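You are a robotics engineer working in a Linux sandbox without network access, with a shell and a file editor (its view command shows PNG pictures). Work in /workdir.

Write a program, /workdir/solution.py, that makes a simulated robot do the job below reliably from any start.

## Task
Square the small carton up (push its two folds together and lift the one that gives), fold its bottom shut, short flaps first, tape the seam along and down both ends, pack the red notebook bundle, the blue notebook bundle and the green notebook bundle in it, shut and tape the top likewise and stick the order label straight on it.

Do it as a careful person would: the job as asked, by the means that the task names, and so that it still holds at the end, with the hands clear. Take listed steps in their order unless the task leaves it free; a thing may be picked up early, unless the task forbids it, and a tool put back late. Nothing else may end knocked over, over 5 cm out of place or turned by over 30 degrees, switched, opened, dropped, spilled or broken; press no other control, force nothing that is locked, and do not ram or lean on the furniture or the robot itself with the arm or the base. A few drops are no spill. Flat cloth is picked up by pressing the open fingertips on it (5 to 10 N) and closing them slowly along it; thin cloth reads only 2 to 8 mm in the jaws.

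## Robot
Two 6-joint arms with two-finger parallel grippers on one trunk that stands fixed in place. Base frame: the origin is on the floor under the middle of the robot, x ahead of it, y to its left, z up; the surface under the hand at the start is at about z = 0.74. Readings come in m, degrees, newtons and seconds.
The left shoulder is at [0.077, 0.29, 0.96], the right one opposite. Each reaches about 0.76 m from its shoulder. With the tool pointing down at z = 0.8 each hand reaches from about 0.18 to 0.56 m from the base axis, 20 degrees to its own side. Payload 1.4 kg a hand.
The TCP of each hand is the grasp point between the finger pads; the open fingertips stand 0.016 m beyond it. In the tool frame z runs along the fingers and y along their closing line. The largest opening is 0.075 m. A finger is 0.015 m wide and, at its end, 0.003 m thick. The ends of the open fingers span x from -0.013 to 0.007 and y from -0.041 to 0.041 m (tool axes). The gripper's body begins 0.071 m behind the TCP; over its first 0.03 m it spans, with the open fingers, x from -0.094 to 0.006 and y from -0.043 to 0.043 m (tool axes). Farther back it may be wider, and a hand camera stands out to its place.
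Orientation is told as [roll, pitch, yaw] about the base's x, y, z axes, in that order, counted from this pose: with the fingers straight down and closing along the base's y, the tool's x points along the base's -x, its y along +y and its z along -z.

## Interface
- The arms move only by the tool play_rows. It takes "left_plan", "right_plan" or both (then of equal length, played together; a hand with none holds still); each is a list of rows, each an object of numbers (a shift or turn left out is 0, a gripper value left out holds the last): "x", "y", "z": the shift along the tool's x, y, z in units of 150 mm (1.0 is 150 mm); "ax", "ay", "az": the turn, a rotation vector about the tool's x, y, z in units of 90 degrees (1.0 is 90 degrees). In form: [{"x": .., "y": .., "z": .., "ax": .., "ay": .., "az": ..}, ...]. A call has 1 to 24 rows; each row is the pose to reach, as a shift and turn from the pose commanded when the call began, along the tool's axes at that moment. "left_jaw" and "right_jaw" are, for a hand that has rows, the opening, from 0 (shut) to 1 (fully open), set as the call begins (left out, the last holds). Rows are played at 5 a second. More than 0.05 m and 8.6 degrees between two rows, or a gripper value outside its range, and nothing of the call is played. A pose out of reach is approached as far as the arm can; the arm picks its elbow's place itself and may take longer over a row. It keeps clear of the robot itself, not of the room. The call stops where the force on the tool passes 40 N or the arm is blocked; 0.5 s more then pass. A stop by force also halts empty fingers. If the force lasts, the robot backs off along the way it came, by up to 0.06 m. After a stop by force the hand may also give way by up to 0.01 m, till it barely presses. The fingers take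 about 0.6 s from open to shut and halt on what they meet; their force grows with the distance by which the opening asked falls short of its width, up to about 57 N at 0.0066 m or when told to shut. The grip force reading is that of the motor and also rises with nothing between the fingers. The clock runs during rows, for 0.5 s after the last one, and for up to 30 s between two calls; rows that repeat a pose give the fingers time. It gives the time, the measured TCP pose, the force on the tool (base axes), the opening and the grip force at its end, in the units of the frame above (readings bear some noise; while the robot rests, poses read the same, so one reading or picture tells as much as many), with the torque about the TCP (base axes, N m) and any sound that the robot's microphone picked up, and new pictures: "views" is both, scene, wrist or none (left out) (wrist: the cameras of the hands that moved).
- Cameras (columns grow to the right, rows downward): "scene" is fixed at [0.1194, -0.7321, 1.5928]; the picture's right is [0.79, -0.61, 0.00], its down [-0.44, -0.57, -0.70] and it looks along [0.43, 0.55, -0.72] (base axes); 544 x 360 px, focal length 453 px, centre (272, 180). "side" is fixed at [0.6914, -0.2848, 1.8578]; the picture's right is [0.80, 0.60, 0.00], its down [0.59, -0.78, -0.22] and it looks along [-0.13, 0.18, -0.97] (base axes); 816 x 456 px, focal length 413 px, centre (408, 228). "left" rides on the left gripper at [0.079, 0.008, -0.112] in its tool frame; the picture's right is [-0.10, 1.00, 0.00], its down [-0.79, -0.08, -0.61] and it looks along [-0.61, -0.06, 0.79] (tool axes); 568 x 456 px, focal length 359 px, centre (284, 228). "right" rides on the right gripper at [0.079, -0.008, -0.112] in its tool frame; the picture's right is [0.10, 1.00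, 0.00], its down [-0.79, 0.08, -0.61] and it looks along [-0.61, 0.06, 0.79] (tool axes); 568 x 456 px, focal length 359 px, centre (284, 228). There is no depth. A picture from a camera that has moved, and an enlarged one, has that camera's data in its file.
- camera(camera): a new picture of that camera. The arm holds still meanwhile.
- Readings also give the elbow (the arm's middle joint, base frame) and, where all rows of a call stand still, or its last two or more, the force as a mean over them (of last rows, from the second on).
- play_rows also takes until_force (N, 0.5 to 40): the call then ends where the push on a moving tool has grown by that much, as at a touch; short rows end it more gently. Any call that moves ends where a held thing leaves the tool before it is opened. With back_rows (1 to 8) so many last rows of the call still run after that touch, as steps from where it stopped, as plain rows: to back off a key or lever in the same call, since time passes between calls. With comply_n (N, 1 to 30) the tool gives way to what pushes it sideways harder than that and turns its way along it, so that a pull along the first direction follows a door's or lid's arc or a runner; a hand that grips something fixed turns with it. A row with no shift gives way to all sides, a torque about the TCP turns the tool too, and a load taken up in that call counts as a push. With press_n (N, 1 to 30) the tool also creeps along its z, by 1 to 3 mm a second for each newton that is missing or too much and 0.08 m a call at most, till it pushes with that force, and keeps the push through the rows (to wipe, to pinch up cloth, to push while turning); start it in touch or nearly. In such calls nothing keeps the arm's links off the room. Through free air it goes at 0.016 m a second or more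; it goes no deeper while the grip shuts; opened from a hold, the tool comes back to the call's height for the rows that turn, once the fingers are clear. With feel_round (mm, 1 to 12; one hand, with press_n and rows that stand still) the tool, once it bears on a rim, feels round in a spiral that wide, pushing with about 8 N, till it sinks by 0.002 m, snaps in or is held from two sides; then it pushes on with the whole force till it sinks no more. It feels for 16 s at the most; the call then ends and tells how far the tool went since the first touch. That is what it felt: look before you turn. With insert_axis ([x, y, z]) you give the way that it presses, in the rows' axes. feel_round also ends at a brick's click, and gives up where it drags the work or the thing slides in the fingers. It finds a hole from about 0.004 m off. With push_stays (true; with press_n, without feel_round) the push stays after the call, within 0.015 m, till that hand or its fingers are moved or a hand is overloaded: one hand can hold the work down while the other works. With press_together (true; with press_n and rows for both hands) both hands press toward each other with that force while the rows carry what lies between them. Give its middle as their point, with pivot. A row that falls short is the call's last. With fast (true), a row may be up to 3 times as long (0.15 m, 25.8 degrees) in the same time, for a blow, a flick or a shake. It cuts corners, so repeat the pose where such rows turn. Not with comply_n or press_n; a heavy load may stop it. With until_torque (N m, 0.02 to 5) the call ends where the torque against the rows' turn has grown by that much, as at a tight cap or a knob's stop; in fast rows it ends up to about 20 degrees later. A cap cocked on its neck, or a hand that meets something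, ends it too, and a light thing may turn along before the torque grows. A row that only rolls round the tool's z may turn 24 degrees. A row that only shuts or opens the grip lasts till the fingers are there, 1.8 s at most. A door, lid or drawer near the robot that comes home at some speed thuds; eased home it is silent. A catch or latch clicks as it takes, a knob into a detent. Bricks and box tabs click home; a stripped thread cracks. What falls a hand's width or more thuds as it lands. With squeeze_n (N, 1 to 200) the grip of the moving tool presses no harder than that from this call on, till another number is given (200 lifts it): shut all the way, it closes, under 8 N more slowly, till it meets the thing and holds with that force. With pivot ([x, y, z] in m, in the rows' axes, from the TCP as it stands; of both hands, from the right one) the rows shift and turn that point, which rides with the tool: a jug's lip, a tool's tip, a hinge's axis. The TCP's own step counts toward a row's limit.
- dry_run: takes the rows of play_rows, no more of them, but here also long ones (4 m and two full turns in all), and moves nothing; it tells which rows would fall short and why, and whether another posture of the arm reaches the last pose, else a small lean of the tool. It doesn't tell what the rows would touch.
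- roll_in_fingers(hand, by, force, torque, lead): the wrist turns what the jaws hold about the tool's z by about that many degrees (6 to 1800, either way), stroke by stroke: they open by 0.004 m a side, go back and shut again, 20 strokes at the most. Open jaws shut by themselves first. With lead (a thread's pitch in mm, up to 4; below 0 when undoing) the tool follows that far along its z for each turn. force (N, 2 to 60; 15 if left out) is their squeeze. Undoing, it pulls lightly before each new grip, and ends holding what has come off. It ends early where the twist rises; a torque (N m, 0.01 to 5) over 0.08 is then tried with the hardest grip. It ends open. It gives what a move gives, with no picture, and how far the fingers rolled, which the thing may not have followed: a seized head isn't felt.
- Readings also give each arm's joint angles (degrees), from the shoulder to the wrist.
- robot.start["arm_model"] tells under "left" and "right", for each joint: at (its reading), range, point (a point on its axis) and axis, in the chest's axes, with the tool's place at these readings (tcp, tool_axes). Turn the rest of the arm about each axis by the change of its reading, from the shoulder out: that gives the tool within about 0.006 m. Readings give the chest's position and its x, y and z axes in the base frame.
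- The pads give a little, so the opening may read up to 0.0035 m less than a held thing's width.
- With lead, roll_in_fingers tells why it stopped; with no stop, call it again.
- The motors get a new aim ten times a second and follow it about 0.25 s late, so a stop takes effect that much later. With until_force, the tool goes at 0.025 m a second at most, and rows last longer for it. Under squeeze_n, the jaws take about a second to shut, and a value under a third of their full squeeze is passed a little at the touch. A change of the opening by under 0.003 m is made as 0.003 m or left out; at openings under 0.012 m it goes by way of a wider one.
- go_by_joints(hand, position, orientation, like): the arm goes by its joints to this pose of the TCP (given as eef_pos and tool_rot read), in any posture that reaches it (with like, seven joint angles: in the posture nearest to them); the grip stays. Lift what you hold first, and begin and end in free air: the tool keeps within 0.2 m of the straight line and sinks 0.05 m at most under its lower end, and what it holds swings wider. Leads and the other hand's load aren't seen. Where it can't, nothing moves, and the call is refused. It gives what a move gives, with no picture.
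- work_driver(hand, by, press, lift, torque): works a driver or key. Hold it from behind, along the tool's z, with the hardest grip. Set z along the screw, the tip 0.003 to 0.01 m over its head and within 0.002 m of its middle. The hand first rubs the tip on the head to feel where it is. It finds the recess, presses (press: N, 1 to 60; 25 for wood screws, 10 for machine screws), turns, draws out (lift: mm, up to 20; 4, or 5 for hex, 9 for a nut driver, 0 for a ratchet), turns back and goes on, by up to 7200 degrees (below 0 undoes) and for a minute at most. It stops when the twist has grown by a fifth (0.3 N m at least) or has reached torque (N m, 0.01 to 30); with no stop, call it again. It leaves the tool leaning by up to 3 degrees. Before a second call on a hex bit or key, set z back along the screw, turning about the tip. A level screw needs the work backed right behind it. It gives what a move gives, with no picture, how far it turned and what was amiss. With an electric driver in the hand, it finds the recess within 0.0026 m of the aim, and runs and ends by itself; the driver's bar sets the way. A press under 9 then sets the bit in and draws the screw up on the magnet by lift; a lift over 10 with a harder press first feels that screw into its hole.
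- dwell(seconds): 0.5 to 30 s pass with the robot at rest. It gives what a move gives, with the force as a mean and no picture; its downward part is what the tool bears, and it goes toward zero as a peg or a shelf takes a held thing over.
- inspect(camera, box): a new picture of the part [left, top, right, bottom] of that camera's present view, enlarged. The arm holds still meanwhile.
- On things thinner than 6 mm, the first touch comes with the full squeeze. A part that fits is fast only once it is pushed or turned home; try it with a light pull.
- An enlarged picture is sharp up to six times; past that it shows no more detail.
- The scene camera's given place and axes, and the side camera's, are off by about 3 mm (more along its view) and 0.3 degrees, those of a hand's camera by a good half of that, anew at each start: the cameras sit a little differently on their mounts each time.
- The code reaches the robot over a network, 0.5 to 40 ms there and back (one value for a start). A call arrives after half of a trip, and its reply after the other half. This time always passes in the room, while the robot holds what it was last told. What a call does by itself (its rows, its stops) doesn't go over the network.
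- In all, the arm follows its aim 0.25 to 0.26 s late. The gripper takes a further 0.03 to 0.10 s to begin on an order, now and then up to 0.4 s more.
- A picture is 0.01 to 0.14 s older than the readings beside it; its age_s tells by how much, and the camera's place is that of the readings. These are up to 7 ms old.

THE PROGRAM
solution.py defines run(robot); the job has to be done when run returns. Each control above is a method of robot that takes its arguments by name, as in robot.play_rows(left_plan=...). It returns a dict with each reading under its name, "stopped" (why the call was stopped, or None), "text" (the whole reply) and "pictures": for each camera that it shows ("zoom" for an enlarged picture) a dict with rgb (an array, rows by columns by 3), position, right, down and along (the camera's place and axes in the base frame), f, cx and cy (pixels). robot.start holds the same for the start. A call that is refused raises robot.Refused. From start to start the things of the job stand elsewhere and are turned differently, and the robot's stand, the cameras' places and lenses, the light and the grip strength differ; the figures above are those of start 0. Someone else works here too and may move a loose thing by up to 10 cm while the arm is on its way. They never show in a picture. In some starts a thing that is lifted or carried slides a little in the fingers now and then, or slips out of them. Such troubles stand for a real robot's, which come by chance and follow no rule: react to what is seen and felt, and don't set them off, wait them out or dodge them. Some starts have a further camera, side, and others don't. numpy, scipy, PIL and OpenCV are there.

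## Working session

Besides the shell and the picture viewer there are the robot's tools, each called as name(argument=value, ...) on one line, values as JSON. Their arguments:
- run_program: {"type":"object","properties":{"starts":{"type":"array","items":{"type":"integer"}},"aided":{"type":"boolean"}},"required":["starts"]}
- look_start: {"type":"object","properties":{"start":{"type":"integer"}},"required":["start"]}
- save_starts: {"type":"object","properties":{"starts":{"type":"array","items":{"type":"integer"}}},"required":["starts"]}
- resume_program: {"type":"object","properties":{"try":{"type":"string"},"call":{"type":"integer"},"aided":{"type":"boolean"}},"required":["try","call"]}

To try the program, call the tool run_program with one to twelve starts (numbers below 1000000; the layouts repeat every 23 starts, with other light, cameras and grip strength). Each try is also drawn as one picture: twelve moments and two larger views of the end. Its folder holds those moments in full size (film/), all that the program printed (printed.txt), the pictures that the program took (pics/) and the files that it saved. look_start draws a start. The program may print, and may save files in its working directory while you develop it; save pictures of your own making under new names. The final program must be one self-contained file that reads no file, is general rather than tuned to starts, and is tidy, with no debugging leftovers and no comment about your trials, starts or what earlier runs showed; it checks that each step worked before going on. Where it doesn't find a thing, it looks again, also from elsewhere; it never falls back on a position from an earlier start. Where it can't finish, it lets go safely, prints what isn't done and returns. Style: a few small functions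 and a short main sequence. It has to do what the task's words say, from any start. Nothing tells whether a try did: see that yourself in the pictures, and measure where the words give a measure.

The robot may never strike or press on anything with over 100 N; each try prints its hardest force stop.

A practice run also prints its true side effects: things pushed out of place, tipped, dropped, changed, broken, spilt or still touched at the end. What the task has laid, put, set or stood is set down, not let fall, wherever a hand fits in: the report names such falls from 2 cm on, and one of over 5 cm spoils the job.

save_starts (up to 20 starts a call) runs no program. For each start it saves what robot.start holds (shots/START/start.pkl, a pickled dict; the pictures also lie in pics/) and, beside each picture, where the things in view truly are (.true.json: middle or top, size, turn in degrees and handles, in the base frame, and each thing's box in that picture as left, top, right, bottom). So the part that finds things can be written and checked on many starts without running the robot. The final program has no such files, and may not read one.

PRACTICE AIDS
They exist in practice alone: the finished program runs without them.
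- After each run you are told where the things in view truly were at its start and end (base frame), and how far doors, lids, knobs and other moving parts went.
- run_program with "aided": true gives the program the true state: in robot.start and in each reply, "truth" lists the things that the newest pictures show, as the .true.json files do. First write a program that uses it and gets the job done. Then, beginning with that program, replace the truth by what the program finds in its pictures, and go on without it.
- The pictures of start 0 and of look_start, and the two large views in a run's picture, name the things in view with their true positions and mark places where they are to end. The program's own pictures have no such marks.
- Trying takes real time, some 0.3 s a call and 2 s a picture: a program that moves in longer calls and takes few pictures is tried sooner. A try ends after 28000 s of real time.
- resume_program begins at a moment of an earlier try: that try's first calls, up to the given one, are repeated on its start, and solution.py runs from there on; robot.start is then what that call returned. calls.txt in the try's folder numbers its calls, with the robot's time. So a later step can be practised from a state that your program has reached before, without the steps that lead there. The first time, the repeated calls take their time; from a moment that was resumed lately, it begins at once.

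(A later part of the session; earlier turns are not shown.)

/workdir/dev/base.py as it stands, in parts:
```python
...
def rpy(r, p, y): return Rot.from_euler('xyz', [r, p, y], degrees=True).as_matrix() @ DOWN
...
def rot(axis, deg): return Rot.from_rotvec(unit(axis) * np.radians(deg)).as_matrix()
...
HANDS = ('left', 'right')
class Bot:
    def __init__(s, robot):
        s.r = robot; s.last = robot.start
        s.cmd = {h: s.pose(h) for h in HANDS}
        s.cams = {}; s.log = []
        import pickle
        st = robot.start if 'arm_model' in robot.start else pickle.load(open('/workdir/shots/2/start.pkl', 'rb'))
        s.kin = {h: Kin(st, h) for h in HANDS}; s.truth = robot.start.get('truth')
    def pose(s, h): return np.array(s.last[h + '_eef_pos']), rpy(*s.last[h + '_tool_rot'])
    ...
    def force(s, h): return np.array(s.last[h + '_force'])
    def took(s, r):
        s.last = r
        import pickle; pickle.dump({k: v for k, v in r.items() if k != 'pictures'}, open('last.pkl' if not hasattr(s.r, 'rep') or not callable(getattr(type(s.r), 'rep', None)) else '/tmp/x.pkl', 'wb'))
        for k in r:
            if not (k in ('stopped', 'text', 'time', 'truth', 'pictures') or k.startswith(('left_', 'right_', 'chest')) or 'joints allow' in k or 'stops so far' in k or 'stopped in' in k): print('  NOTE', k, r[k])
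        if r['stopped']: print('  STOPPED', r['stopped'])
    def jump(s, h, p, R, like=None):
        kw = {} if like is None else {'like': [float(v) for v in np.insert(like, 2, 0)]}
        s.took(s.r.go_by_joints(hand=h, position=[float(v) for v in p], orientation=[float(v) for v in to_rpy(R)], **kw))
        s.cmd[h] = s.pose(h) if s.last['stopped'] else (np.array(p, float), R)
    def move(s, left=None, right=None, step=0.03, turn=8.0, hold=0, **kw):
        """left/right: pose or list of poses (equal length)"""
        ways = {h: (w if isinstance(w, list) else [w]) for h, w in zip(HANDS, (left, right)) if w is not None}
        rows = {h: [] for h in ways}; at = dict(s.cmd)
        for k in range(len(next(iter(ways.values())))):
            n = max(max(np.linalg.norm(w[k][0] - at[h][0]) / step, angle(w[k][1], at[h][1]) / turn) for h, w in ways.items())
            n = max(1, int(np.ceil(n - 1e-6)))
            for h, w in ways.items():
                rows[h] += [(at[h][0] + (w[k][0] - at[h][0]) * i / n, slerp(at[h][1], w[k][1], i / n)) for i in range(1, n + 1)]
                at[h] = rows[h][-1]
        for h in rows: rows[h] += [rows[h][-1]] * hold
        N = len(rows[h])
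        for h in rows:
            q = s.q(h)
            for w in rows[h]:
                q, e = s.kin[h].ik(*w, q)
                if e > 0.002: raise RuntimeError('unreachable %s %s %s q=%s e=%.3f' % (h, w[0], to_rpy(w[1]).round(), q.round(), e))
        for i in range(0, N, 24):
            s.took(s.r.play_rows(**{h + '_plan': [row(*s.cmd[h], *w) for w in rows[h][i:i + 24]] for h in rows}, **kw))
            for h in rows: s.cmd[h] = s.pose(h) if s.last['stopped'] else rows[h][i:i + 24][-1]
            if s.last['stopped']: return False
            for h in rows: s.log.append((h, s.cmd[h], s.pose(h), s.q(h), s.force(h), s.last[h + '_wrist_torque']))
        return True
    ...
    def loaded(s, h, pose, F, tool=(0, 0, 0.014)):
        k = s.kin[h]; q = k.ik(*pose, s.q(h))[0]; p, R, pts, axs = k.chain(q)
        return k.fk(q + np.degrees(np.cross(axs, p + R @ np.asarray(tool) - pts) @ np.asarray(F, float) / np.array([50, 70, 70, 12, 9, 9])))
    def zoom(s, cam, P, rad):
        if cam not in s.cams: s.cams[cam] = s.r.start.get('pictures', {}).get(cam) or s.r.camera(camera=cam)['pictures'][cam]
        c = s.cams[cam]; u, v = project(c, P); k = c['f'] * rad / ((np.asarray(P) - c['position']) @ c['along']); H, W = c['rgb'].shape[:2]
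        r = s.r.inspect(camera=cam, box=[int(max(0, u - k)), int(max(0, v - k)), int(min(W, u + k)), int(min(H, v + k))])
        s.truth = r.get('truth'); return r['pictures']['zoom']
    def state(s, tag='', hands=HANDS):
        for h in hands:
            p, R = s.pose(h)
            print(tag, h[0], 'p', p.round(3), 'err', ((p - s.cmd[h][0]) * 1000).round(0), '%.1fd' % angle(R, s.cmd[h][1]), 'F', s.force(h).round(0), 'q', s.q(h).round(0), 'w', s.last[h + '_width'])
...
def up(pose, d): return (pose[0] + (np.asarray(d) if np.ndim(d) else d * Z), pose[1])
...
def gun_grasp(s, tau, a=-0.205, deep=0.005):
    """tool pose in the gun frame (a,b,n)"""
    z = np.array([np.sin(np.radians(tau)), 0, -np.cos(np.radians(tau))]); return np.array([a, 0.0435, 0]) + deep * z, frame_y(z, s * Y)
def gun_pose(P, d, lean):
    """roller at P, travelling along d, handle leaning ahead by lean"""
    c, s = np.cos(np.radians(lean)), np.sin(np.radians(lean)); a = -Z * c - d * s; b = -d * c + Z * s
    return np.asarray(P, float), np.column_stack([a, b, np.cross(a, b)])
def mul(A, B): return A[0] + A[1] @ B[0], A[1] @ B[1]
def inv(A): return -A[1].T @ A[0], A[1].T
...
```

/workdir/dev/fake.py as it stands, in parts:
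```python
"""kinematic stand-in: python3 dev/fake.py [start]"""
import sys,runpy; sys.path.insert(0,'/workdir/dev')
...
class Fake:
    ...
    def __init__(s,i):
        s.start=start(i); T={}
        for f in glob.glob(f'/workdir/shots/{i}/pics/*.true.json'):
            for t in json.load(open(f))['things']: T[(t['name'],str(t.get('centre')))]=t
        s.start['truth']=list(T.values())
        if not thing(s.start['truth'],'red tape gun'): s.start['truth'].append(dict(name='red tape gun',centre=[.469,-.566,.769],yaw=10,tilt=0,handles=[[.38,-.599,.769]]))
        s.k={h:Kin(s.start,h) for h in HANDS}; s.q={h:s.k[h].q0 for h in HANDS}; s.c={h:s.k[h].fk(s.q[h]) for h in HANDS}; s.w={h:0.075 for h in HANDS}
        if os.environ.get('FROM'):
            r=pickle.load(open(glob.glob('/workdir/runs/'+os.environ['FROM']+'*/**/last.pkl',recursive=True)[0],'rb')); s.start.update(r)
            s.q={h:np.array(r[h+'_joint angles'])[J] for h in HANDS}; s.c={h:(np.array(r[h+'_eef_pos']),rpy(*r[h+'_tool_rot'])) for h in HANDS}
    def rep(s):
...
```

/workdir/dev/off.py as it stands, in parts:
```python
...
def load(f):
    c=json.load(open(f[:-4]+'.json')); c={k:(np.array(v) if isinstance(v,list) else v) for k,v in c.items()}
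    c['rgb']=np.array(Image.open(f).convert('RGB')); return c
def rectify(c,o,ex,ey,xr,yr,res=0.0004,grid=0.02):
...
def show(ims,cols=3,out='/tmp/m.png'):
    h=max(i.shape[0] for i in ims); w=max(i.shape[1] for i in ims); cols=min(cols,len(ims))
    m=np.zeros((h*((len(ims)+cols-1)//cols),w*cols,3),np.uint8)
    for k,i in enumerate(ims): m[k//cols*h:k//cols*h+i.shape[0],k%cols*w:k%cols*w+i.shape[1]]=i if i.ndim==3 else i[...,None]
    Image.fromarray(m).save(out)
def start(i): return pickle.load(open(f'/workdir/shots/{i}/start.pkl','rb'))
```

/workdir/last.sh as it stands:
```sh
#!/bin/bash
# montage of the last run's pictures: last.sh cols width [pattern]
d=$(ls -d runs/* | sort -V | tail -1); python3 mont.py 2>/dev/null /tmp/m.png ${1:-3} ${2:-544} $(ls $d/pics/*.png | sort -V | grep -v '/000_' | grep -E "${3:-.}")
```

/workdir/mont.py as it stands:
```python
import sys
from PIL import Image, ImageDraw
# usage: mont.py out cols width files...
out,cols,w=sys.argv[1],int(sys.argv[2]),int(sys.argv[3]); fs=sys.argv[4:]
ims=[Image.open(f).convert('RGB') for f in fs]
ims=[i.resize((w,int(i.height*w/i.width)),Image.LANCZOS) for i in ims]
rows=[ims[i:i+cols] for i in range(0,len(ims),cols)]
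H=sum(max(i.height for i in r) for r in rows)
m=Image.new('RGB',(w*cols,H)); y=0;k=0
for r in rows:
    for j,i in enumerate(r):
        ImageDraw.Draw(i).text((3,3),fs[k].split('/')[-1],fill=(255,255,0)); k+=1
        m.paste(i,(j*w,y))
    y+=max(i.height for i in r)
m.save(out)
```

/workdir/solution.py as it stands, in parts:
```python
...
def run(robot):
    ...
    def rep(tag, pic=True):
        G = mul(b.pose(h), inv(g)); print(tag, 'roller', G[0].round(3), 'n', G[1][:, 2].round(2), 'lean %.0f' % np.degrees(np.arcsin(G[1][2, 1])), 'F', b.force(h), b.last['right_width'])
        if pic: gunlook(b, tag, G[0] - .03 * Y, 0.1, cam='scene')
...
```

View /tmp/m.png

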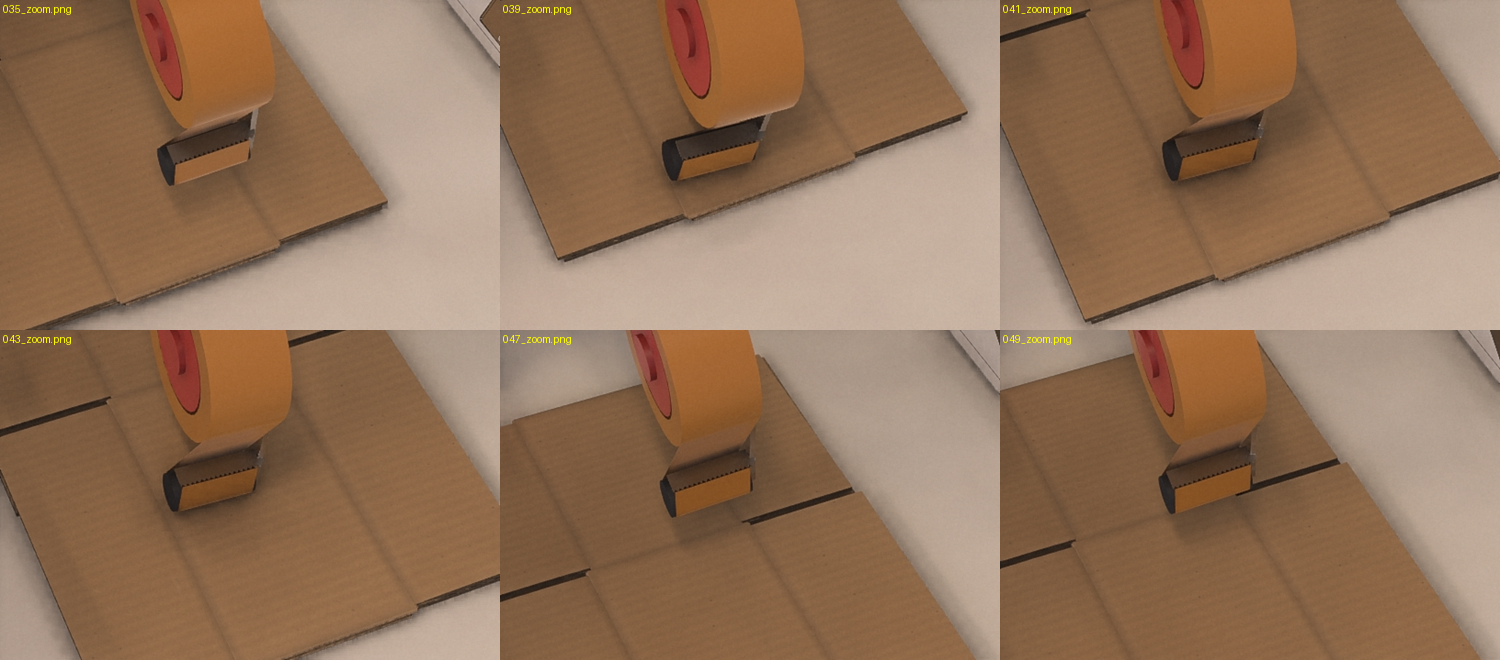

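```bash
cd /workdir; python3 - <<'E'
s=open('dev/base.py').read()
s=s.replace("""        import pickle; pickle.dump({k: v for k, v in r.items() if k != 'pictures'}, open('last.pkl' if not hasattr(s.r, 'rep') or not callable(getattr(type(s.r), 'rep', None)) else '/tmp/x.pkl', 'wb'))
""","")
s=s.replace("""    def jump(s, h, p, R, like=None):""","""    def keep(s):
        import pickle
        if type(s.r).__name__ != 'Fake': pickle.dump(({k: v for k, v in s.last.items() if k != 'pictures'}, dict(s.cmd)), open('log.pkl', 'ab'))
    def jump(s, h, p, R, like=None):""")
s=s.replace("""(np.array(p, float), R)
    def move""","""(np.array(p, float), R)
        s.keep()
    def move""")
s=s.replace("""            if s.last['stopped']: return False
""","""            s.keep()
            if s.last['stopped']: return False
""")
s=s.replace("""        s.cams = {}; s.log = []
""","""        s.cams = {}; s.log = []
        if 'RESUME' in globals(): s.cmd = {h: (np.array(p), np.array(R)) for h, (p, R) in RESUME.items()}
""")
open('dev/base.py','w').write(s)
s=open('dev/fake.py').read()
s=s.replace("r=pickle.load(open(glob.glob('/workdir/runs/'+os.environ['FROM']+'*/**/last.pkl',recursive=True)[0],'rb')); s.start.update(r)","r,cmd=pickle.load(open('/tmp/from.pkl','rb')); s.start.update({k:v for k,v in r.items() if k!='truth'})")
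s=s.replace("s.c={h:(np.array(r[h+'_eef_pos']),rpy(*r[h+'_tool_rot'])) for h in HANDS}","s.c=dict(cmd)")
open('dev/fake.py','w').write(s)
E
cat > dev/mk.py <<'E'
"""mk.py [try call] < body : writes solution.py, runs the kinematic check"""
import sys,glob,pickle,os,subprocess
def entries(d):
    f=open(glob.glob(d+'/**/log.pkl',recursive=True)[0],'rb')
    while True:
        try: yield pickle.load(f)
        except EOFError: return
if __name__=='__main__':
    head=''; env=dict(os.environ); st=os.environ.get('START','2')
    if len(sys.argv)>1:
        d=glob.glob('/workdir/runs/'+sys.argv[1]+'*')[0]; st=d.split('start')[1]
        L=[l.split() for l in open(d+'/calls.txt') if l[0].isdigit()]
        n=sys.argv[2] if len(sys.argv)>2 else L[-1][0]; t=float(next(l[1] for l in L if l[0]==n))
        r,cmd=[e for e in entries(d) if e[0]['time']<=t+.06][-1]
        pickle.dump((r,cmd),open('/tmp/from.pkl','wb')); env['FROM']='1'
        head='RESUME = %r\n'%{h:(p.tolist(),R.tolist()) for h,(p,R) in cmd.items()}; print('resume',os.path.basename(d),n,t,r['time'])
    open('/workdir/solution.py','w').write(head+open('/workdir/dev/base.py').read()+sys.stdin.read())
    subprocess.run(['python3','/workdir/dev/fake.py',str(int(st)%23)]+(['v'] if os.environ.get('V') else []),env=env)
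E
cat > /tmp/gunhead.py <<'E'
def run(robot):
    b = Bot(robot); h = 'right'
    g = gun_grasp(-1, 20, a=-0.19, deep=0.003); tip = inv(g)[0]
    def W(y, z, lean, F=(0, 0, 0)): return b.loaded(h, b.loaded(h, mul(gun_pose((0.44, y, z), Y, lean), g), (0, 0, 4.0), mul(inv(g), (np.array([-.12, .05, 0]), np.eye(3)))[0]), F, tip)
    def rep(tag, pic=True):
        G = mul(b.pose(h), inv(g)); print(tag, 'roller', G[0].round(3), 'n', G[1][:, 2].round(2), 'lean %.0f' % np.degrees(np.arcsin(G[1][2, 1])), 'F', b.force(h), b.last['right_width'])
        if pic: b.zoom('scene', G[0] - .03 * Y, 0.1); print([t for t in b.truth if 'tape' in t['name'] and 'gun' not in t['name']])
E
cat /tmp/gunhead.py - <<'E' | python3 dev/mk.py
    b.cmd[h] = (b.cmd[h][0] + [.007, .001, .027], rot(Z, 42) @ g[1])
    b.move(right=up(b.cmd[h], (0.0, 0.05, 0.01)))
    b.move(right=W(-.39, .88, 30)); b.move(right=W(-.39, .80, 30)); rep('ready', 0)
    b.move(right=W(-.39, .765, 30), step=.01); rep('touch', 0)
    b.move(right=W(-.39, .765, 30, (0, 0, -8)), step=.005); rep('press')
    b.move(right=[W(y, .765, 30, (0, 0, -8)) for y in np.linspace(-.38, -.33, 6)]); rep('roll')
    b.move(right=[W(y, .765, 30, (0, 0, -8)) for y in np.linspace(-.32, -.28, 5)]); rep('roll2')
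    b.move(right=W(-.28, .77, 30), step=.005); rep('light')
    b.move(right=W(-.22, .79, 30), step=.005); rep('air')
    b.move(right=W(-.25, .79, 30), step=.005); rep('back')
E
```

```text
FAKE FAIL unreachable right [ 0.2678 -0.0584  1.0326] [   0.   20. -138.] q=[ 47. -21. 118.  63.  92. 118.] e=0.240 [(185, 'b.move(right=up(b.cmd[h], (0.0, 0.05, 0.01)))'), (97, "if e > 0.002: raise RuntimeError('unreachable %s %s %s q=%s e=%.3f' % ")]
```

resume_program(try="019_start2", call=23, aided=true)

```text
start 2: the program ran to its end; ended at 52 s after 17 calls; force stops 0; side effects: tape gun is still touched; picture: runs/021_start2/film.png
truly, at the start (base frame, m): small carton middle [0.435, -0.145, 0.742], turned -90.0 degrees; notebook bundle middle [0.307, 0.012, 0.786], turned 97.0 degrees; small carton inside top [0.385, -0.145, 0.823], turned -90.0 degrees; notebook bundle middle [0.405, 0.132, 0.786], turned -90.0 degrees; notebook bundle middle [0.492, 0.283, 0.786], turned 27.0 degrees; order label middle [0.59, 0.1, 0.815], turned -90.0 degrees; small carton left bottom flap middle [0.343, -0.115, 0.748], turned to 0.0 degrees (shut 90.0, open 0.0); small carton front bottom flap middle [0.339, -0.145, 0.742], turned to 0.0 degrees (shut 90.0, open 0.0); small carton left wall middle [0.435, -0.115, 0.748], turned to 2.0 degrees (shut 90.0, open 0.0); small carton back bottom flap middle [0.339, -0.305, 0.751], turned to 0.0 degrees (shut 90.0, open 0.0); small carton left top flap middle [0.527, -0.115, 0.748], turned to 0.0 degrees (shut 90.0, open 0.0); small carton right bottom flap middle [0.343, -0.335, 0.745], turned to -0.0 degrees (shut 90.0, open 0.0); small carton back wall middle [0.435, -0.305, 0.751], turned to 178.0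 degrees (shut 90.0, open 0.0); small carton front top flap middle [0.531, -0.145, 0.742], turned to 0.0 degrees (shut 90.0, open 0.0); label feeder middle [0.616, 0.1, 0.777], turned -90.0 degrees; small carton right wall middle [0.435, -0.335, 0.745], turned to 2.0 degrees (shut 90.0, open 0.0)
truly, at the end (base frame, m): small carton middle [0.435, -0.145, 0.742], turned -90.0 degrees; notebook bundle middle [0.307, 0.012, 0.786], turned 97.0 degrees; small carton inside top [0.385, -0.145, 0.823], turned -90.0 degrees; notebook bundle middle [0.405, 0.132, 0.786], turned -90.0 degrees; notebook bundle middle [0.492, 0.283, 0.786], turned 27.0 degrees; order label middle [0.59, 0.1, 0.815], turned -90.0 degrees; red tape gun middle [0.426, -0.226, 0.943], turned -91.0 degrees; small carton left wall middle [0.435, -0.115, 0.748], turned to 2.0 degrees (shut 90.0, open 0.0); small carton back wall middle [0.435, -0.305, 0.751], turned to 178.0 degrees (shut 90.0, open 0.0); small carton left top flap middle [0.527, -0.115, 0.748], turned to 0.0 degrees (shut 90.0, open 0.0); small carton front top flap middle [0.531, -0.145, 0.742], turned to -0.0 degrees (shut 90.0, open 0.0); small carton left bottom flap middle [0.343, -0.115, 0.748], turned to 0.0 degrees (shut 90.0, open 0.0); small carton front bottom flap middle [0.339, -0.145, 0.742], turned to -0.0 degrees (shut 90.0, open 0.0); small carton back top flap middle [0.531, -0.305, 0.751], turned to 0.0 degrees (shut 90.0, open 0.0); small carton back bottom flap middle [0.339, -0.305, 0.751], turned to 0.0 degrees (shut 90.0, open 0.0); small carton right wall middle [0.435, -0.335, 0.745], turned to 2.0 degrees (shut 90.0, open 0.0)
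truly, parts that move: small carton left bottom flap turns from 90 (shut) to 0 (open) degrees: 0 at the start, 0 to 0 on the way, 0 at the end; small carton front bottom flap turns from 90 (shut) to 0 (open) degrees: 0 at the start, 0 to 0 on the way, -0 at the end; small carton left wall turns from 90 (shut) to 0 (open) degrees: 2 at the start, 2 to 2 on the way, 2 at the end; small carton back bottom flap turns from 90 (shut) to 0 (open) degrees: 0 at the start, 0 to 0 on the way, 0 at the end; small carton left top flap turns from 90 (shut) to 0 (open) degrees: 0 at the start, 0 to 0 on the way, 0 at the end; small carton right bottom flap turns from 90 (shut) to 0 (open) degrees: -0 at the start, -0 to -0 on the way, 0 at the end; small carton back wall turns from 90 (shut) to 0 (open) degrees: 178 at the start, 178 to 178 on the way, 178 at the end; small carton front top flap turns from 90 (shut) to 0 (open) degrees: 0 at the start, 0 to 0 on the way, -0 at the end
ready roller [ 0.438 -0.388  0.802] n [-1.    0.01  0.  ] lean 29 F [ 0.3 -0.9  0.7] 0.0217
touch roller [ 0.439 -0.388  0.768] n [-1.    0.01  0.  ] lean 29 F [-0.4 -1.5 -1.3] 0.0217
press roller [ 0.427 -0.388  0.755] n [-1.    0.01  0.04] lean 29 F [-2.5  0.   4.9] 0.0217
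[]
roll roller [ 0.421 -0.346  0.755] n [-1.    0.02  0.04] lean 32 F [-1.8 -2.5  3.6] 0.0217
[]
roll2 roller [ 0.422 -0.301  0.757] n [-1.    0.02  0.05] lean 33 F [-2.1 -3.8  3.4] 0.0217
[]
light roller [ 0.433 -0.285  0.765] n [-1.    0.01  0.02] lean 31 F [-0.5 -1.  -7.1] 0.0217
[]
air roller [ 0.441 -0.221  0.791] n [-1.   -0.01 -0.01] lean 30 F [-2.6 -3.1 -4.5] 0.0217
[]
back roller [ 0.441 -0.246  0.791] n [-1.  0.  0.] lean 30 F [ 2.8  4.6 -4.2] 0.0217
[]
```

```bash
cd /workdir; ./last.sh 3 500 'zoom|side'
```

```text
(no output)
```

View /tmp/m.png

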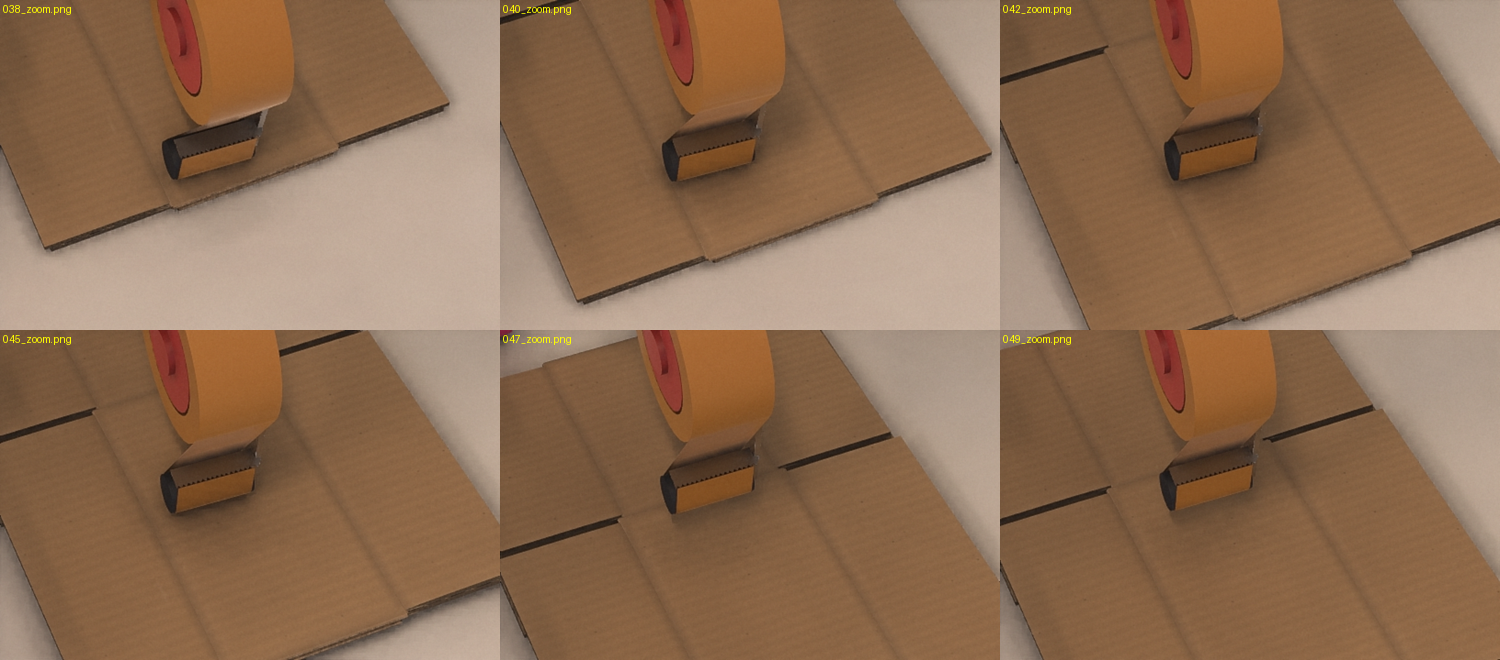

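```bash
cd /workdir; cat /tmp/gunhead.py - <<'E' | python3 dev/mk.py 021
    b.move(right=W(-.38, .79, 10)); b.move(right=W(-.38, .76, 10), step=.01)
    b.move(right=W(-.38, .756, 10, (1, 0, -18)), step=.005, hold=3); rep('press')
    b.move(right=[W(y, .756, 10, (1, 3, -18)) for y in np.linspace(-.37, -.33, 5)]); rep('roll')
    b.move(right=W(-.33, .756, -35, (0, 0, -10)), step=.01, turn=4, hold=3); rep('unlean')
    b.move(right=W(-.29, .756, -30, (0, 2, -10)), step=.005); rep('roll2')
    b.move(right=W(-.29, .756, 65, (0, 2, -10)), step=.01, turn=4); rep('lean', 0)
    b.move(right=W(-.25, .756, 65, (0, 2, -10)), step=.005); rep('roll3')
    b.move(right=W(-.25, .79, 30), step=.01); rep('air')
E
```

```text
fake ok
resume 021_start2 40 52.0 52.0
```

resume_program(try="021_start2", call=40, aided=true)

```text
start 2: the program ran to its end; ended at 89 s after 18 calls; force stops 0; side effects: tape gun is still touched; picture: runs/022_start2/film.png
truly, at the start (base frame, m): small carton middle [0.435, -0.145, 0.742], turned -90.0 degrees; notebook bundle middle [0.307, 0.012, 0.786], turned 97.0 degrees; small carton inside top [0.385, -0.145, 0.823], turned -90.0 degrees; notebook bundle middle [0.405, 0.132, 0.786], turned -90.0 degrees; notebook bundle middle [0.492, 0.283, 0.786], turned 27.0 degrees; order label middle [0.59, 0.1, 0.815], turned -90.0 degrees; small carton left bottom flap middle [0.343, -0.115, 0.748], turned to 0.0 degrees (shut 90.0, open 0.0); small carton front bottom flap middle [0.339, -0.145, 0.742], turned to 0.0 degrees (shut 90.0, open 0.0); small carton left wall middle [0.435, -0.115, 0.748], turned to 2.0 degrees (shut 90.0, open 0.0); small carton back bottom flap middle [0.339, -0.305, 0.751], turned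 to 0.0 degrees (shut 90.0, open 0.0); small carton left top flap middle [0.527, -0.115, 0.748], turned to 0.0 degrees (shut 90.0, open 0.0); small carton right bottom flap middle [0.343, -0.335, 0.745], turned to -0.0 degrees (shut 90.0, open 0.0); small carton back wall middle [0.435, -0.305, 0.751], turned to 178.0 degrees (shut 90.0, open 0.0); small carton front top flap middle [0.531, -0.145, 0.742], turned to 0.0 degrees (shut 90.0, open 0.0); label feeder middle [0.616, 0.1, 0.777], turned -90.0 degrees; small carton right wall middle [0.435, -0.335, 0.745], turned to 2.0 degrees (shut 90.0, open 0.0)
truly, at the end (base frame, m): small carton middle [0.435, -0.145, 0.742], turned -90.0 degrees; notebook bundle middle [0.307, 0.012, 0.786], turned 97.0 degrees; small carton inside top [0.385, -0.145, 0.823], turned -90.0 degrees; notebook bundle middle [0.405, 0.132, 0.786], turned -90.0 degrees; notebook bundle middle [0.492, 0.283, 0.786], turned 27.0 degrees; order label middle [0.59, 0.1, 0.815], turned -90.0 degrees; red tape gun middle [0.427, -0.227, 0.943], turned -86.0 degrees; small carton left wall middle [0.435, -0.115, 0.748], turned to 2.0 degrees (shut 90.0, open 0.0); small carton back wall middle [0.435, -0.305, 0.751], turned to 178.0 degrees (shut 90.0, open 0.0); small carton left top flap middle [0.527, -0.115, 0.748], turned to 0.0 degrees (shut 90.0, open 0.0); small carton front top flap middle [0.531, -0.145, 0.742], turned to 0.0 degrees (shut 90.0, open 0.0); small carton left bottom flap middle [0.343, -0.115, 0.748], turned to 0.0 degrees (shut 90.0, open 0.0); small carton front bottom flap middle [0.339, -0.145, 0.742], turned to 0.0 degrees (shut 90.0, open 0.0); small carton back top flap middle [0.531, -0.305, 0.751], turned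 to 0.0 degrees (shut 90.0, open 0.0); small carton back bottom flap middle [0.339, -0.305, 0.751], turned to 0.0 degrees (shut 90.0, open 0.0); small carton right wall middle [0.435, -0.335, 0.745], turned to 2.0 degrees (shut 90.0, open 0.0)
truly, parts that move: small carton left bottom flap turns from 90 (shut) to 0 (open) degrees: 0 at the start, 0 to 0 on the way, 0 at the end; small carton front bottom flap turns from 90 (shut) to 0 (open) degrees: 0 at the start, 0 to 0 on the way, 0 at the end; small carton left wall turns from 90 (shut) to 0 (open) degrees: 2 at the start, 2 to 2 on the way, 2 at the end; small carton back bottom flap turns from 90 (shut) to 0 (open) degrees: 0 at the start, 0 to 0 on the way, 0 at the end; small carton left top flap turns from 90 (shut) to 0 (open) degrees: 0 at the start, 0 to 0 on the way, 0 at the end; small carton right bottom flap turns from 90 (shut) to 0 (open) degrees: -0 at the start, -0 to -0 on the way, 0 at the end; small carton back wall turns from 90 (shut) to 0 (open) degrees: 178 at the start, 178 to 178 on the way, 178 at the end; small carton front top flap turns from 90 (shut) to 0 (open) degrees: 0 at the start, 0 to 0 on the way, 0 at the end
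press roller [ 0.434 -0.376  0.75 ] n [-1.    0.    0.01] lean 10 F [-1.9  0.6 15.8] 0.0217
[]
roll roller [ 0.441 -0.308  0.751] n [-1.   -0.04 -0.  ] lean 8 F [ 2.7 -4.6 14.4] 0.0217
[]
unlean roller [ 0.445 -0.333  0.758] n [-1.    0.   -0.02] lean -33 F [-1.   2.3  8.3] 0.0223
[]
roll2 roller [ 0.429 -0.27   0.76 ] n [-1.   -0.04  0.02] lean -33 F [ 2.9 -4.8  5.5] 0.0223
[]
lean roller [ 0.486 -0.23   0.757] n [-0.99 -0.1  -0.12] lean 54 F [-1.  -2.  12.3] 0.022
roll3 roller [ 0.453 -0.232  0.753] n [-1.   -0.05 -0.02] lean 62 F [-0.7 -3.3  8.6] 0.022
[]
air roller [ 0.44  -0.249  0.79 ] n [-1.  0. -0.] lean 30 F [ 2.8  2.1 -6.7] 0.0217
[]
```

```bash
cd /workdir; ./last.sh 3 500 'zoom|side'
```

```text
(no output)
```

View /tmp/m.png

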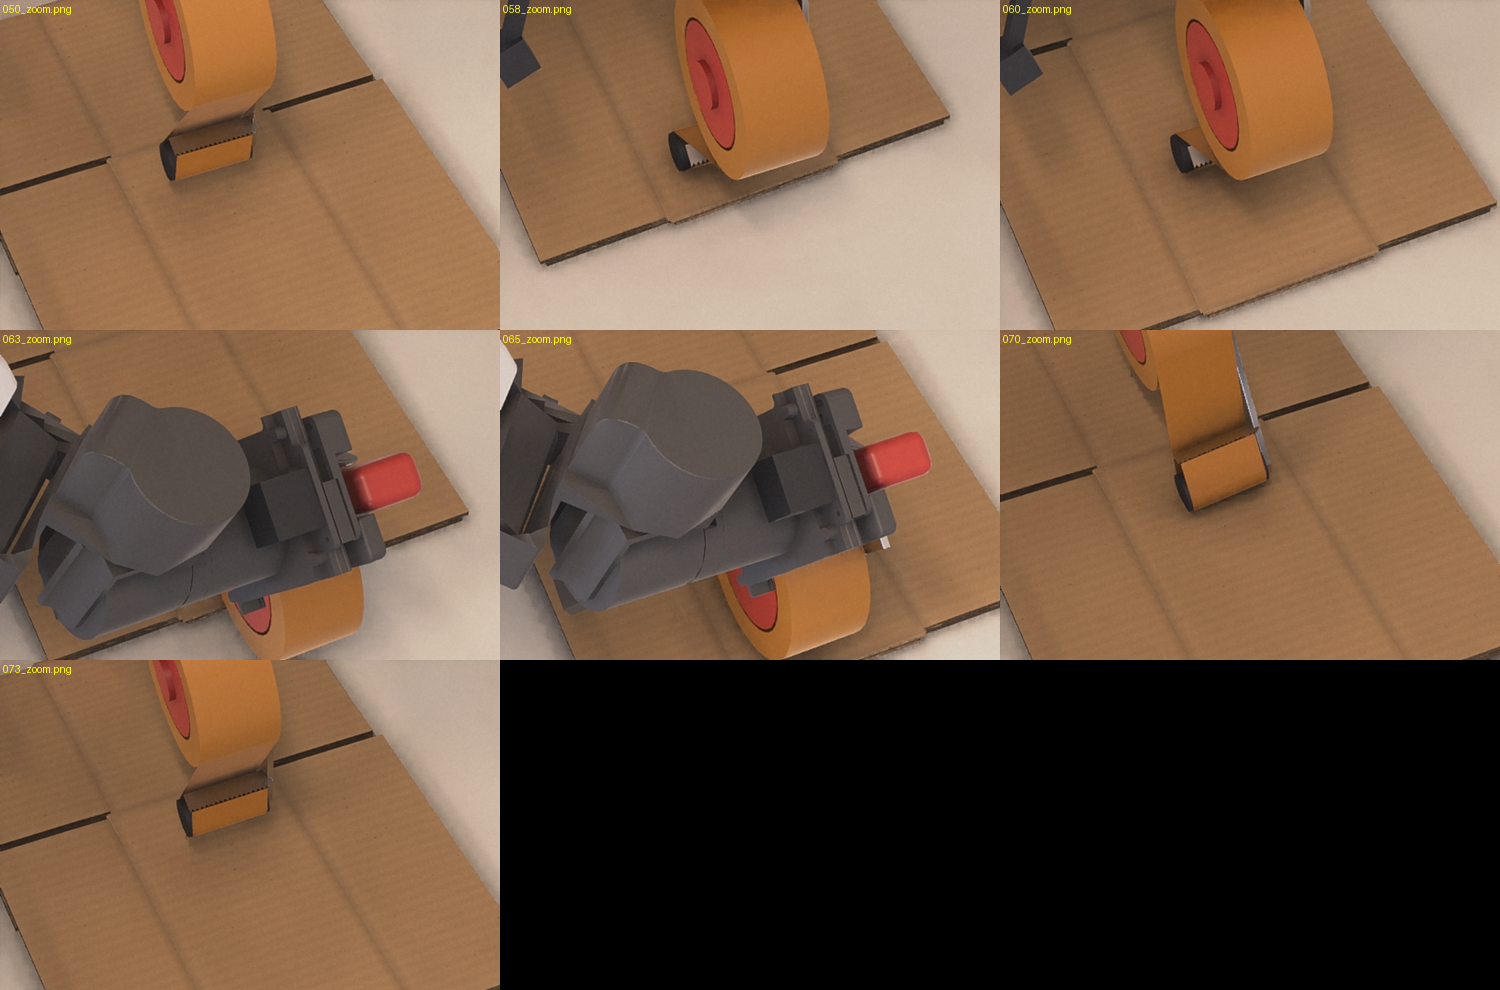

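```bash
cd /workdir; cat /tmp/gunhead.py - <<'E' | V=1 python3 dev/mk.py 021
    def V(x, y, z, psi, lean, F=(0, 0, 0)): return b.loaded(h, b.loaded(h, mul(gun_pose((x, y, z), rot(Z, psi) @ X, lean), g), (0, 0, 4.0), mul(inv(g), (np.array([-.12, .05, 0]), np.eye(3)))[0]), F, tip)
    b.move(right=[V(.555, -.39, .79, 90, 20), V(.555, -.39, .76, 90, 20)]); b.move(right=V(.555, -.39, .756, 90, 20, (0, 0, -8)), step=.01)
    b.move(right=V(.555, -.31, .756, 90, 20, (0, 0, -8)), step=.01); rep('flap')
    b.move(right=[V(.555, -.31, .80, 90, 20), V(.48, -.115, .80, 170, 10), V(.48, -.115, .76, 170, 10)]); b.state('', [h])
    b.move(right=V(.48, -.115, .754, 170, 10, (0, 0, -8)), step=.01); rep('wall')
    b.move(right=V(.39, -.115, .754, 170, 10, (0, 0, -8)), step=.01); rep('wall2')
    b.move(right=V(.39, -.115, .80, 170, 10), step=.01, views='scene'); rep('up')
E
```

```text
flap roller [ 0.507 -0.312  0.716] n [-0.99  0.    0.14] lean 20 F [ 2.8  4.6 -4.2] 0.075
[]
 r p [ 0.497 -0.109  0.98 ] err [0. 0. 0.] 0.0d F [ 3.  5. -4.] q [  7.  19. 107.   4.  26. -53.] w 0.075
wall roller [ 0.454 -0.128  0.73 ] n [-0.2  -0.98  0.06] lean 5 F [ 2.8  4.6 -4.2] 0.075
[]
wall2 roller [ 0.364 -0.128  0.733] n [-0.2  -0.98  0.05] lean 6 F [ 2.8  4.6 -4.2] 0.075
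[]
up roller [ 0.414 -0.104  0.823] n [-0.14 -0.99 -0.05] lean 15 F [ 2.8  4.6 -4.2] 0.075
[]
fake ok
resume 021_start2 40 52.0 52.0
```

resume_program(try="021_start2", call=40, aided=true)

```text
start 2: the program ran to its end; ended at 71 s after 12 calls; force stops 0; side effects: tape gun is still touched; picture: runs/023_start2/film.png
truly, at the start (base frame, m): small carton middle [0.435, -0.145, 0.742], turned -90.0 degrees; notebook bundle middle [0.307, 0.012, 0.786], turned 97.0 degrees; small carton inside top [0.385, -0.145, 0.823], turned -90.0 degrees; notebook bundle middle [0.405, 0.132, 0.786], turned -90.0 degrees; notebook bundle middle [0.492, 0.283, 0.786], turned 27.0 degrees; order label middle [0.59, 0.1, 0.815], turned -90.0 degrees; small carton left bottom flap middle [0.343, -0.115, 0.748], turned to 0.0 degrees (shut 90.0, open 0.0); small carton front bottom flap middle [0.339, -0.145, 0.742], turned to 0.0 degrees (shut 90.0, open 0.0); small carton left wall middle [0.435, -0.115, 0.748], turned to 2.0 degrees (shut 90.0, open 0.0); small carton back bottom flap middle [0.339, -0.305, 0.751], turned to 0.0 degrees (shut 90.0, open 0.0); small carton left top flap middle [0.527, -0.115, 0.748], turned to 0.0 degrees (shut 90.0, open 0.0); small carton right bottom flap middle [0.343, -0.335, 0.745], turned to -0.0 degrees (shut 90.0, open 0.0); small carton back wall middle [0.435, -0.305, 0.751], turned to 178.0 degrees (shut 90.0, open 0.0); small carton front top flap middle [0.531, -0.145, 0.742], turned to 0.0 degrees (shut 90.0, open 0.0); label feeder middle [0.616, 0.1, 0.777], turned -90.0 degrees; small carton right wall middle [0.435, -0.335, 0.745], turned to 2.0 degrees (shut 90.0, open 0.0)
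truly, at the end (base frame, m): small carton middle [0.435, -0.145, 0.742], turned -90.0 degrees; notebook bundle middle [0.307, 0.012, 0.786], turned 97.0 degrees; small carton inside top [0.385, -0.145, 0.823], turned -90.0 degrees; notebook bundle middle [0.405, 0.132, 0.786], turned -90.0 degrees; notebook bundle middle [0.492, 0.283, 0.786], turned 27.0 degrees; order label middle [0.59, 0.1, 0.815], turned -90.0 degrees; red tape gun middle [0.417, -0.135, 0.935], turned -39.0 degrees; small carton left wall middle [0.435, -0.115, 0.748], turned to 2.0 degrees (shut 90.0, open 0.0); small carton left bottom flap middle [0.343, -0.115, 0.748], turned to 0.0 degrees (shut 90.0, open 0.0); small carton front bottom flap middle [0.339, -0.145, 0.742], turned to 0.0 degrees (shut 90.0, open 0.0); small carton left top flap middle [0.527, -0.115, 0.748], turned to 0.0 degrees (shut 90.0, open 0.0); small carton front top flap middle [0.531, -0.145, 0.742], turned to 0.0 degrees (shut 90.0, open 0.0); small carton back wall middle [0.435, -0.305, 0.751], turned to 178.0 degrees (shut 90.0, open 0.0); small carton back bottom flap middle [0.339, -0.305, 0.751], turned to 0.0 degrees (shut 90.0, open 0.0); small carton right wall middle [0.435, -0.335, 0.745], turned to 2.0 degrees (shut 90.0, open 0.0); small carton right bottom flap middle [0.343, -0.335, 0.745], turned to 0.0 degrees (shut 90.0, open 0.0)
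truly, parts that move: small carton left bottom flap turns from 90 (shut) to 0 (open) degrees: 0 at the start, 0 to 0 on the way, 0 at the end; small carton front bottom flap turns from 90 (shut) to 0 (open) degrees: 0 at the start, 0 to 0 on the way, 0 at the end; small carton left wall turns from 90 (shut) to 0 (open) degrees: 2 at the start, 2 to 2 on the way, 2 at the end; small carton back bottom flap turns from 90 (shut) to 0 (open) degrees: 0 at the start, 0 to 0 on the way, 0 at the end; small carton left top flap turns from 90 (shut) to 0 (open) degrees: 0 at the start, 0 to 0 on the way, 0 at the end; small carton right bottom flap turns from 90 (shut) to 0 (open) degrees: -0 at the start, -0 to -0 on the way, 0 at the end; small carton back wall turns from 90 (shut) to 0 (open) degrees: 178 at the start, 178 to 178 on the way, 178 at the end; small carton front top flap turns from 90 (shut) to 0 (open) degrees: 0 at the start, 0 to 0 on the way, 0 at the end
flap roller [ 0.548 -0.332  0.756] n [-1.    0.02  0.01] lean 23 F [-1.9 -3.4  6.9] 0.0217
[]
 r p [ 0.488 -0.115  0.961] err [ -9.  -6. -19.] 6.9d F [ 1. -1. -2.] q [  7.  19. 108.   8.  29. -51.] w 0.0217
wall roller [ 0.478 -0.114  0.764] n [-0.18 -0.98 -0.01] lean 10 F [-1.3 -1.6  8.4] 0.0217
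[]
wall2 roller [ 0.42  -0.116  0.763] n [-0.18 -0.98 -0.01] lean 15 F [ 4.2 -0.1  6.1] 0.0217
[]
up roller [ 0.381 -0.117  0.792] n [-0.18 -0.98  0.01] lean 8 F [ 0.   0.  -7.4] 0.0217
[]
```

```bash
cd /workdir; ./last.sh 3 500 'zoom|side'
```

```text
(no output)
```

View /tmp/m.png

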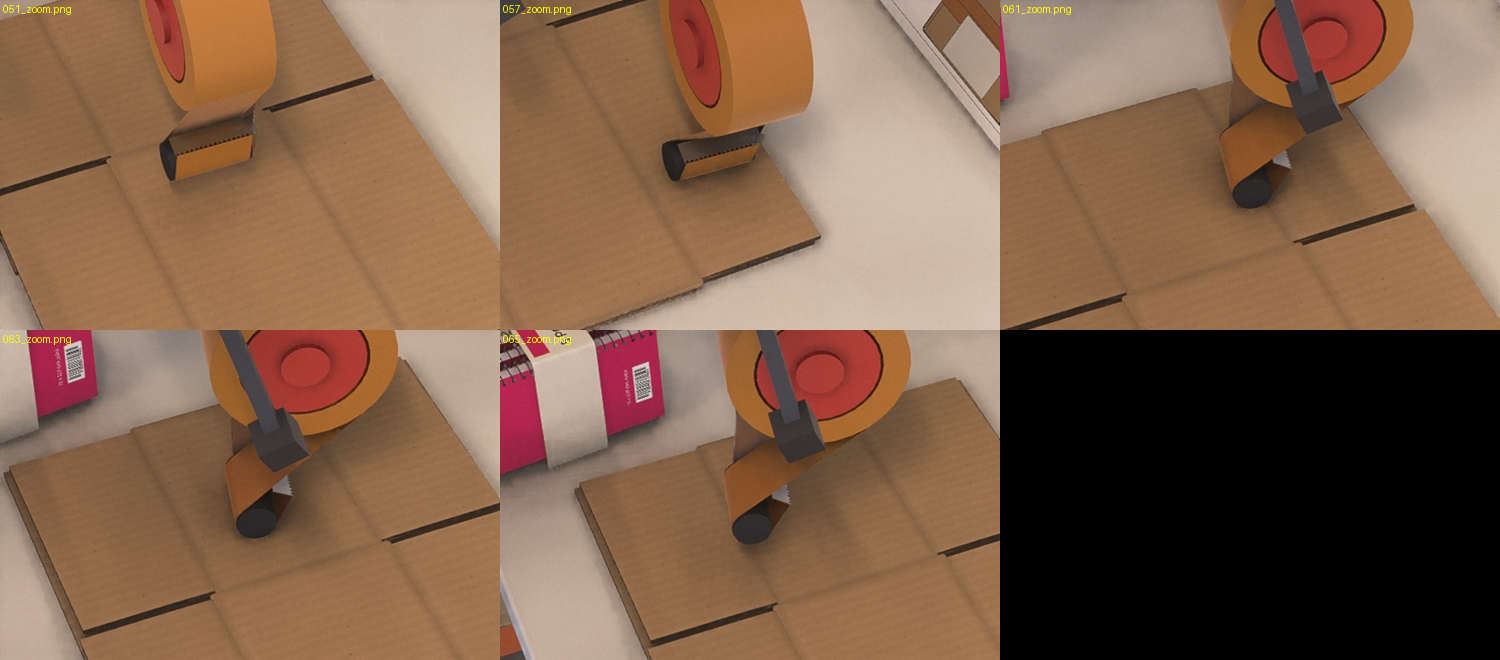

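```bash
cd /workdir
python3 - <<'E'
import sys; sys.path.insert(0,'dev')
from off import *
ims=[]
for i in range(23):
    T=[t for f in glob.glob(f'shots/{i}/pics/*.true.json') for t in json.load(open(f))['things']]
    c=load(f'shots/{i}/pics/000_side.png')
    im=rectify(c,(0,0,.75),-Y,-X,(-.5,.85),(-.9,-.1),res=.0036,grid=0)
    px=lambda p:(int((-p[1]+.5)/.0036),int((-p[0]+.9)/.0036))
    for t in T:
        if t['name'] in('notebook bundle','order label','label feeder','red tape gun') :
            R=rot(Z,t['yaw']); P=[np.array(t['centre'])+R@(np.array(t['size'])*[a,b_,0]/2) for a,b_ in((1,1),(1,-1),(-1,-1),(-1,1))]
            cv2.polylines(im,[np.array([px(p) for p in P])],True,(0,255,0))
    cv2.rectangle(im,px((.34,-.04)),px((.5,-.26)),(255,0,0)); cv2.putText(im,str(i),(3,15),0,.5,(255,255,0),2)
    ims.append(im)
show(ims,4)
print({t['name'] for f in glob.glob(f'shots/*/pics/*.true.json') for t in json.load(open(f))['things'] if 'carton' not in t['name']})
E
```

```text
{'label feeder', 'order label', 'notebook bundle'}
```

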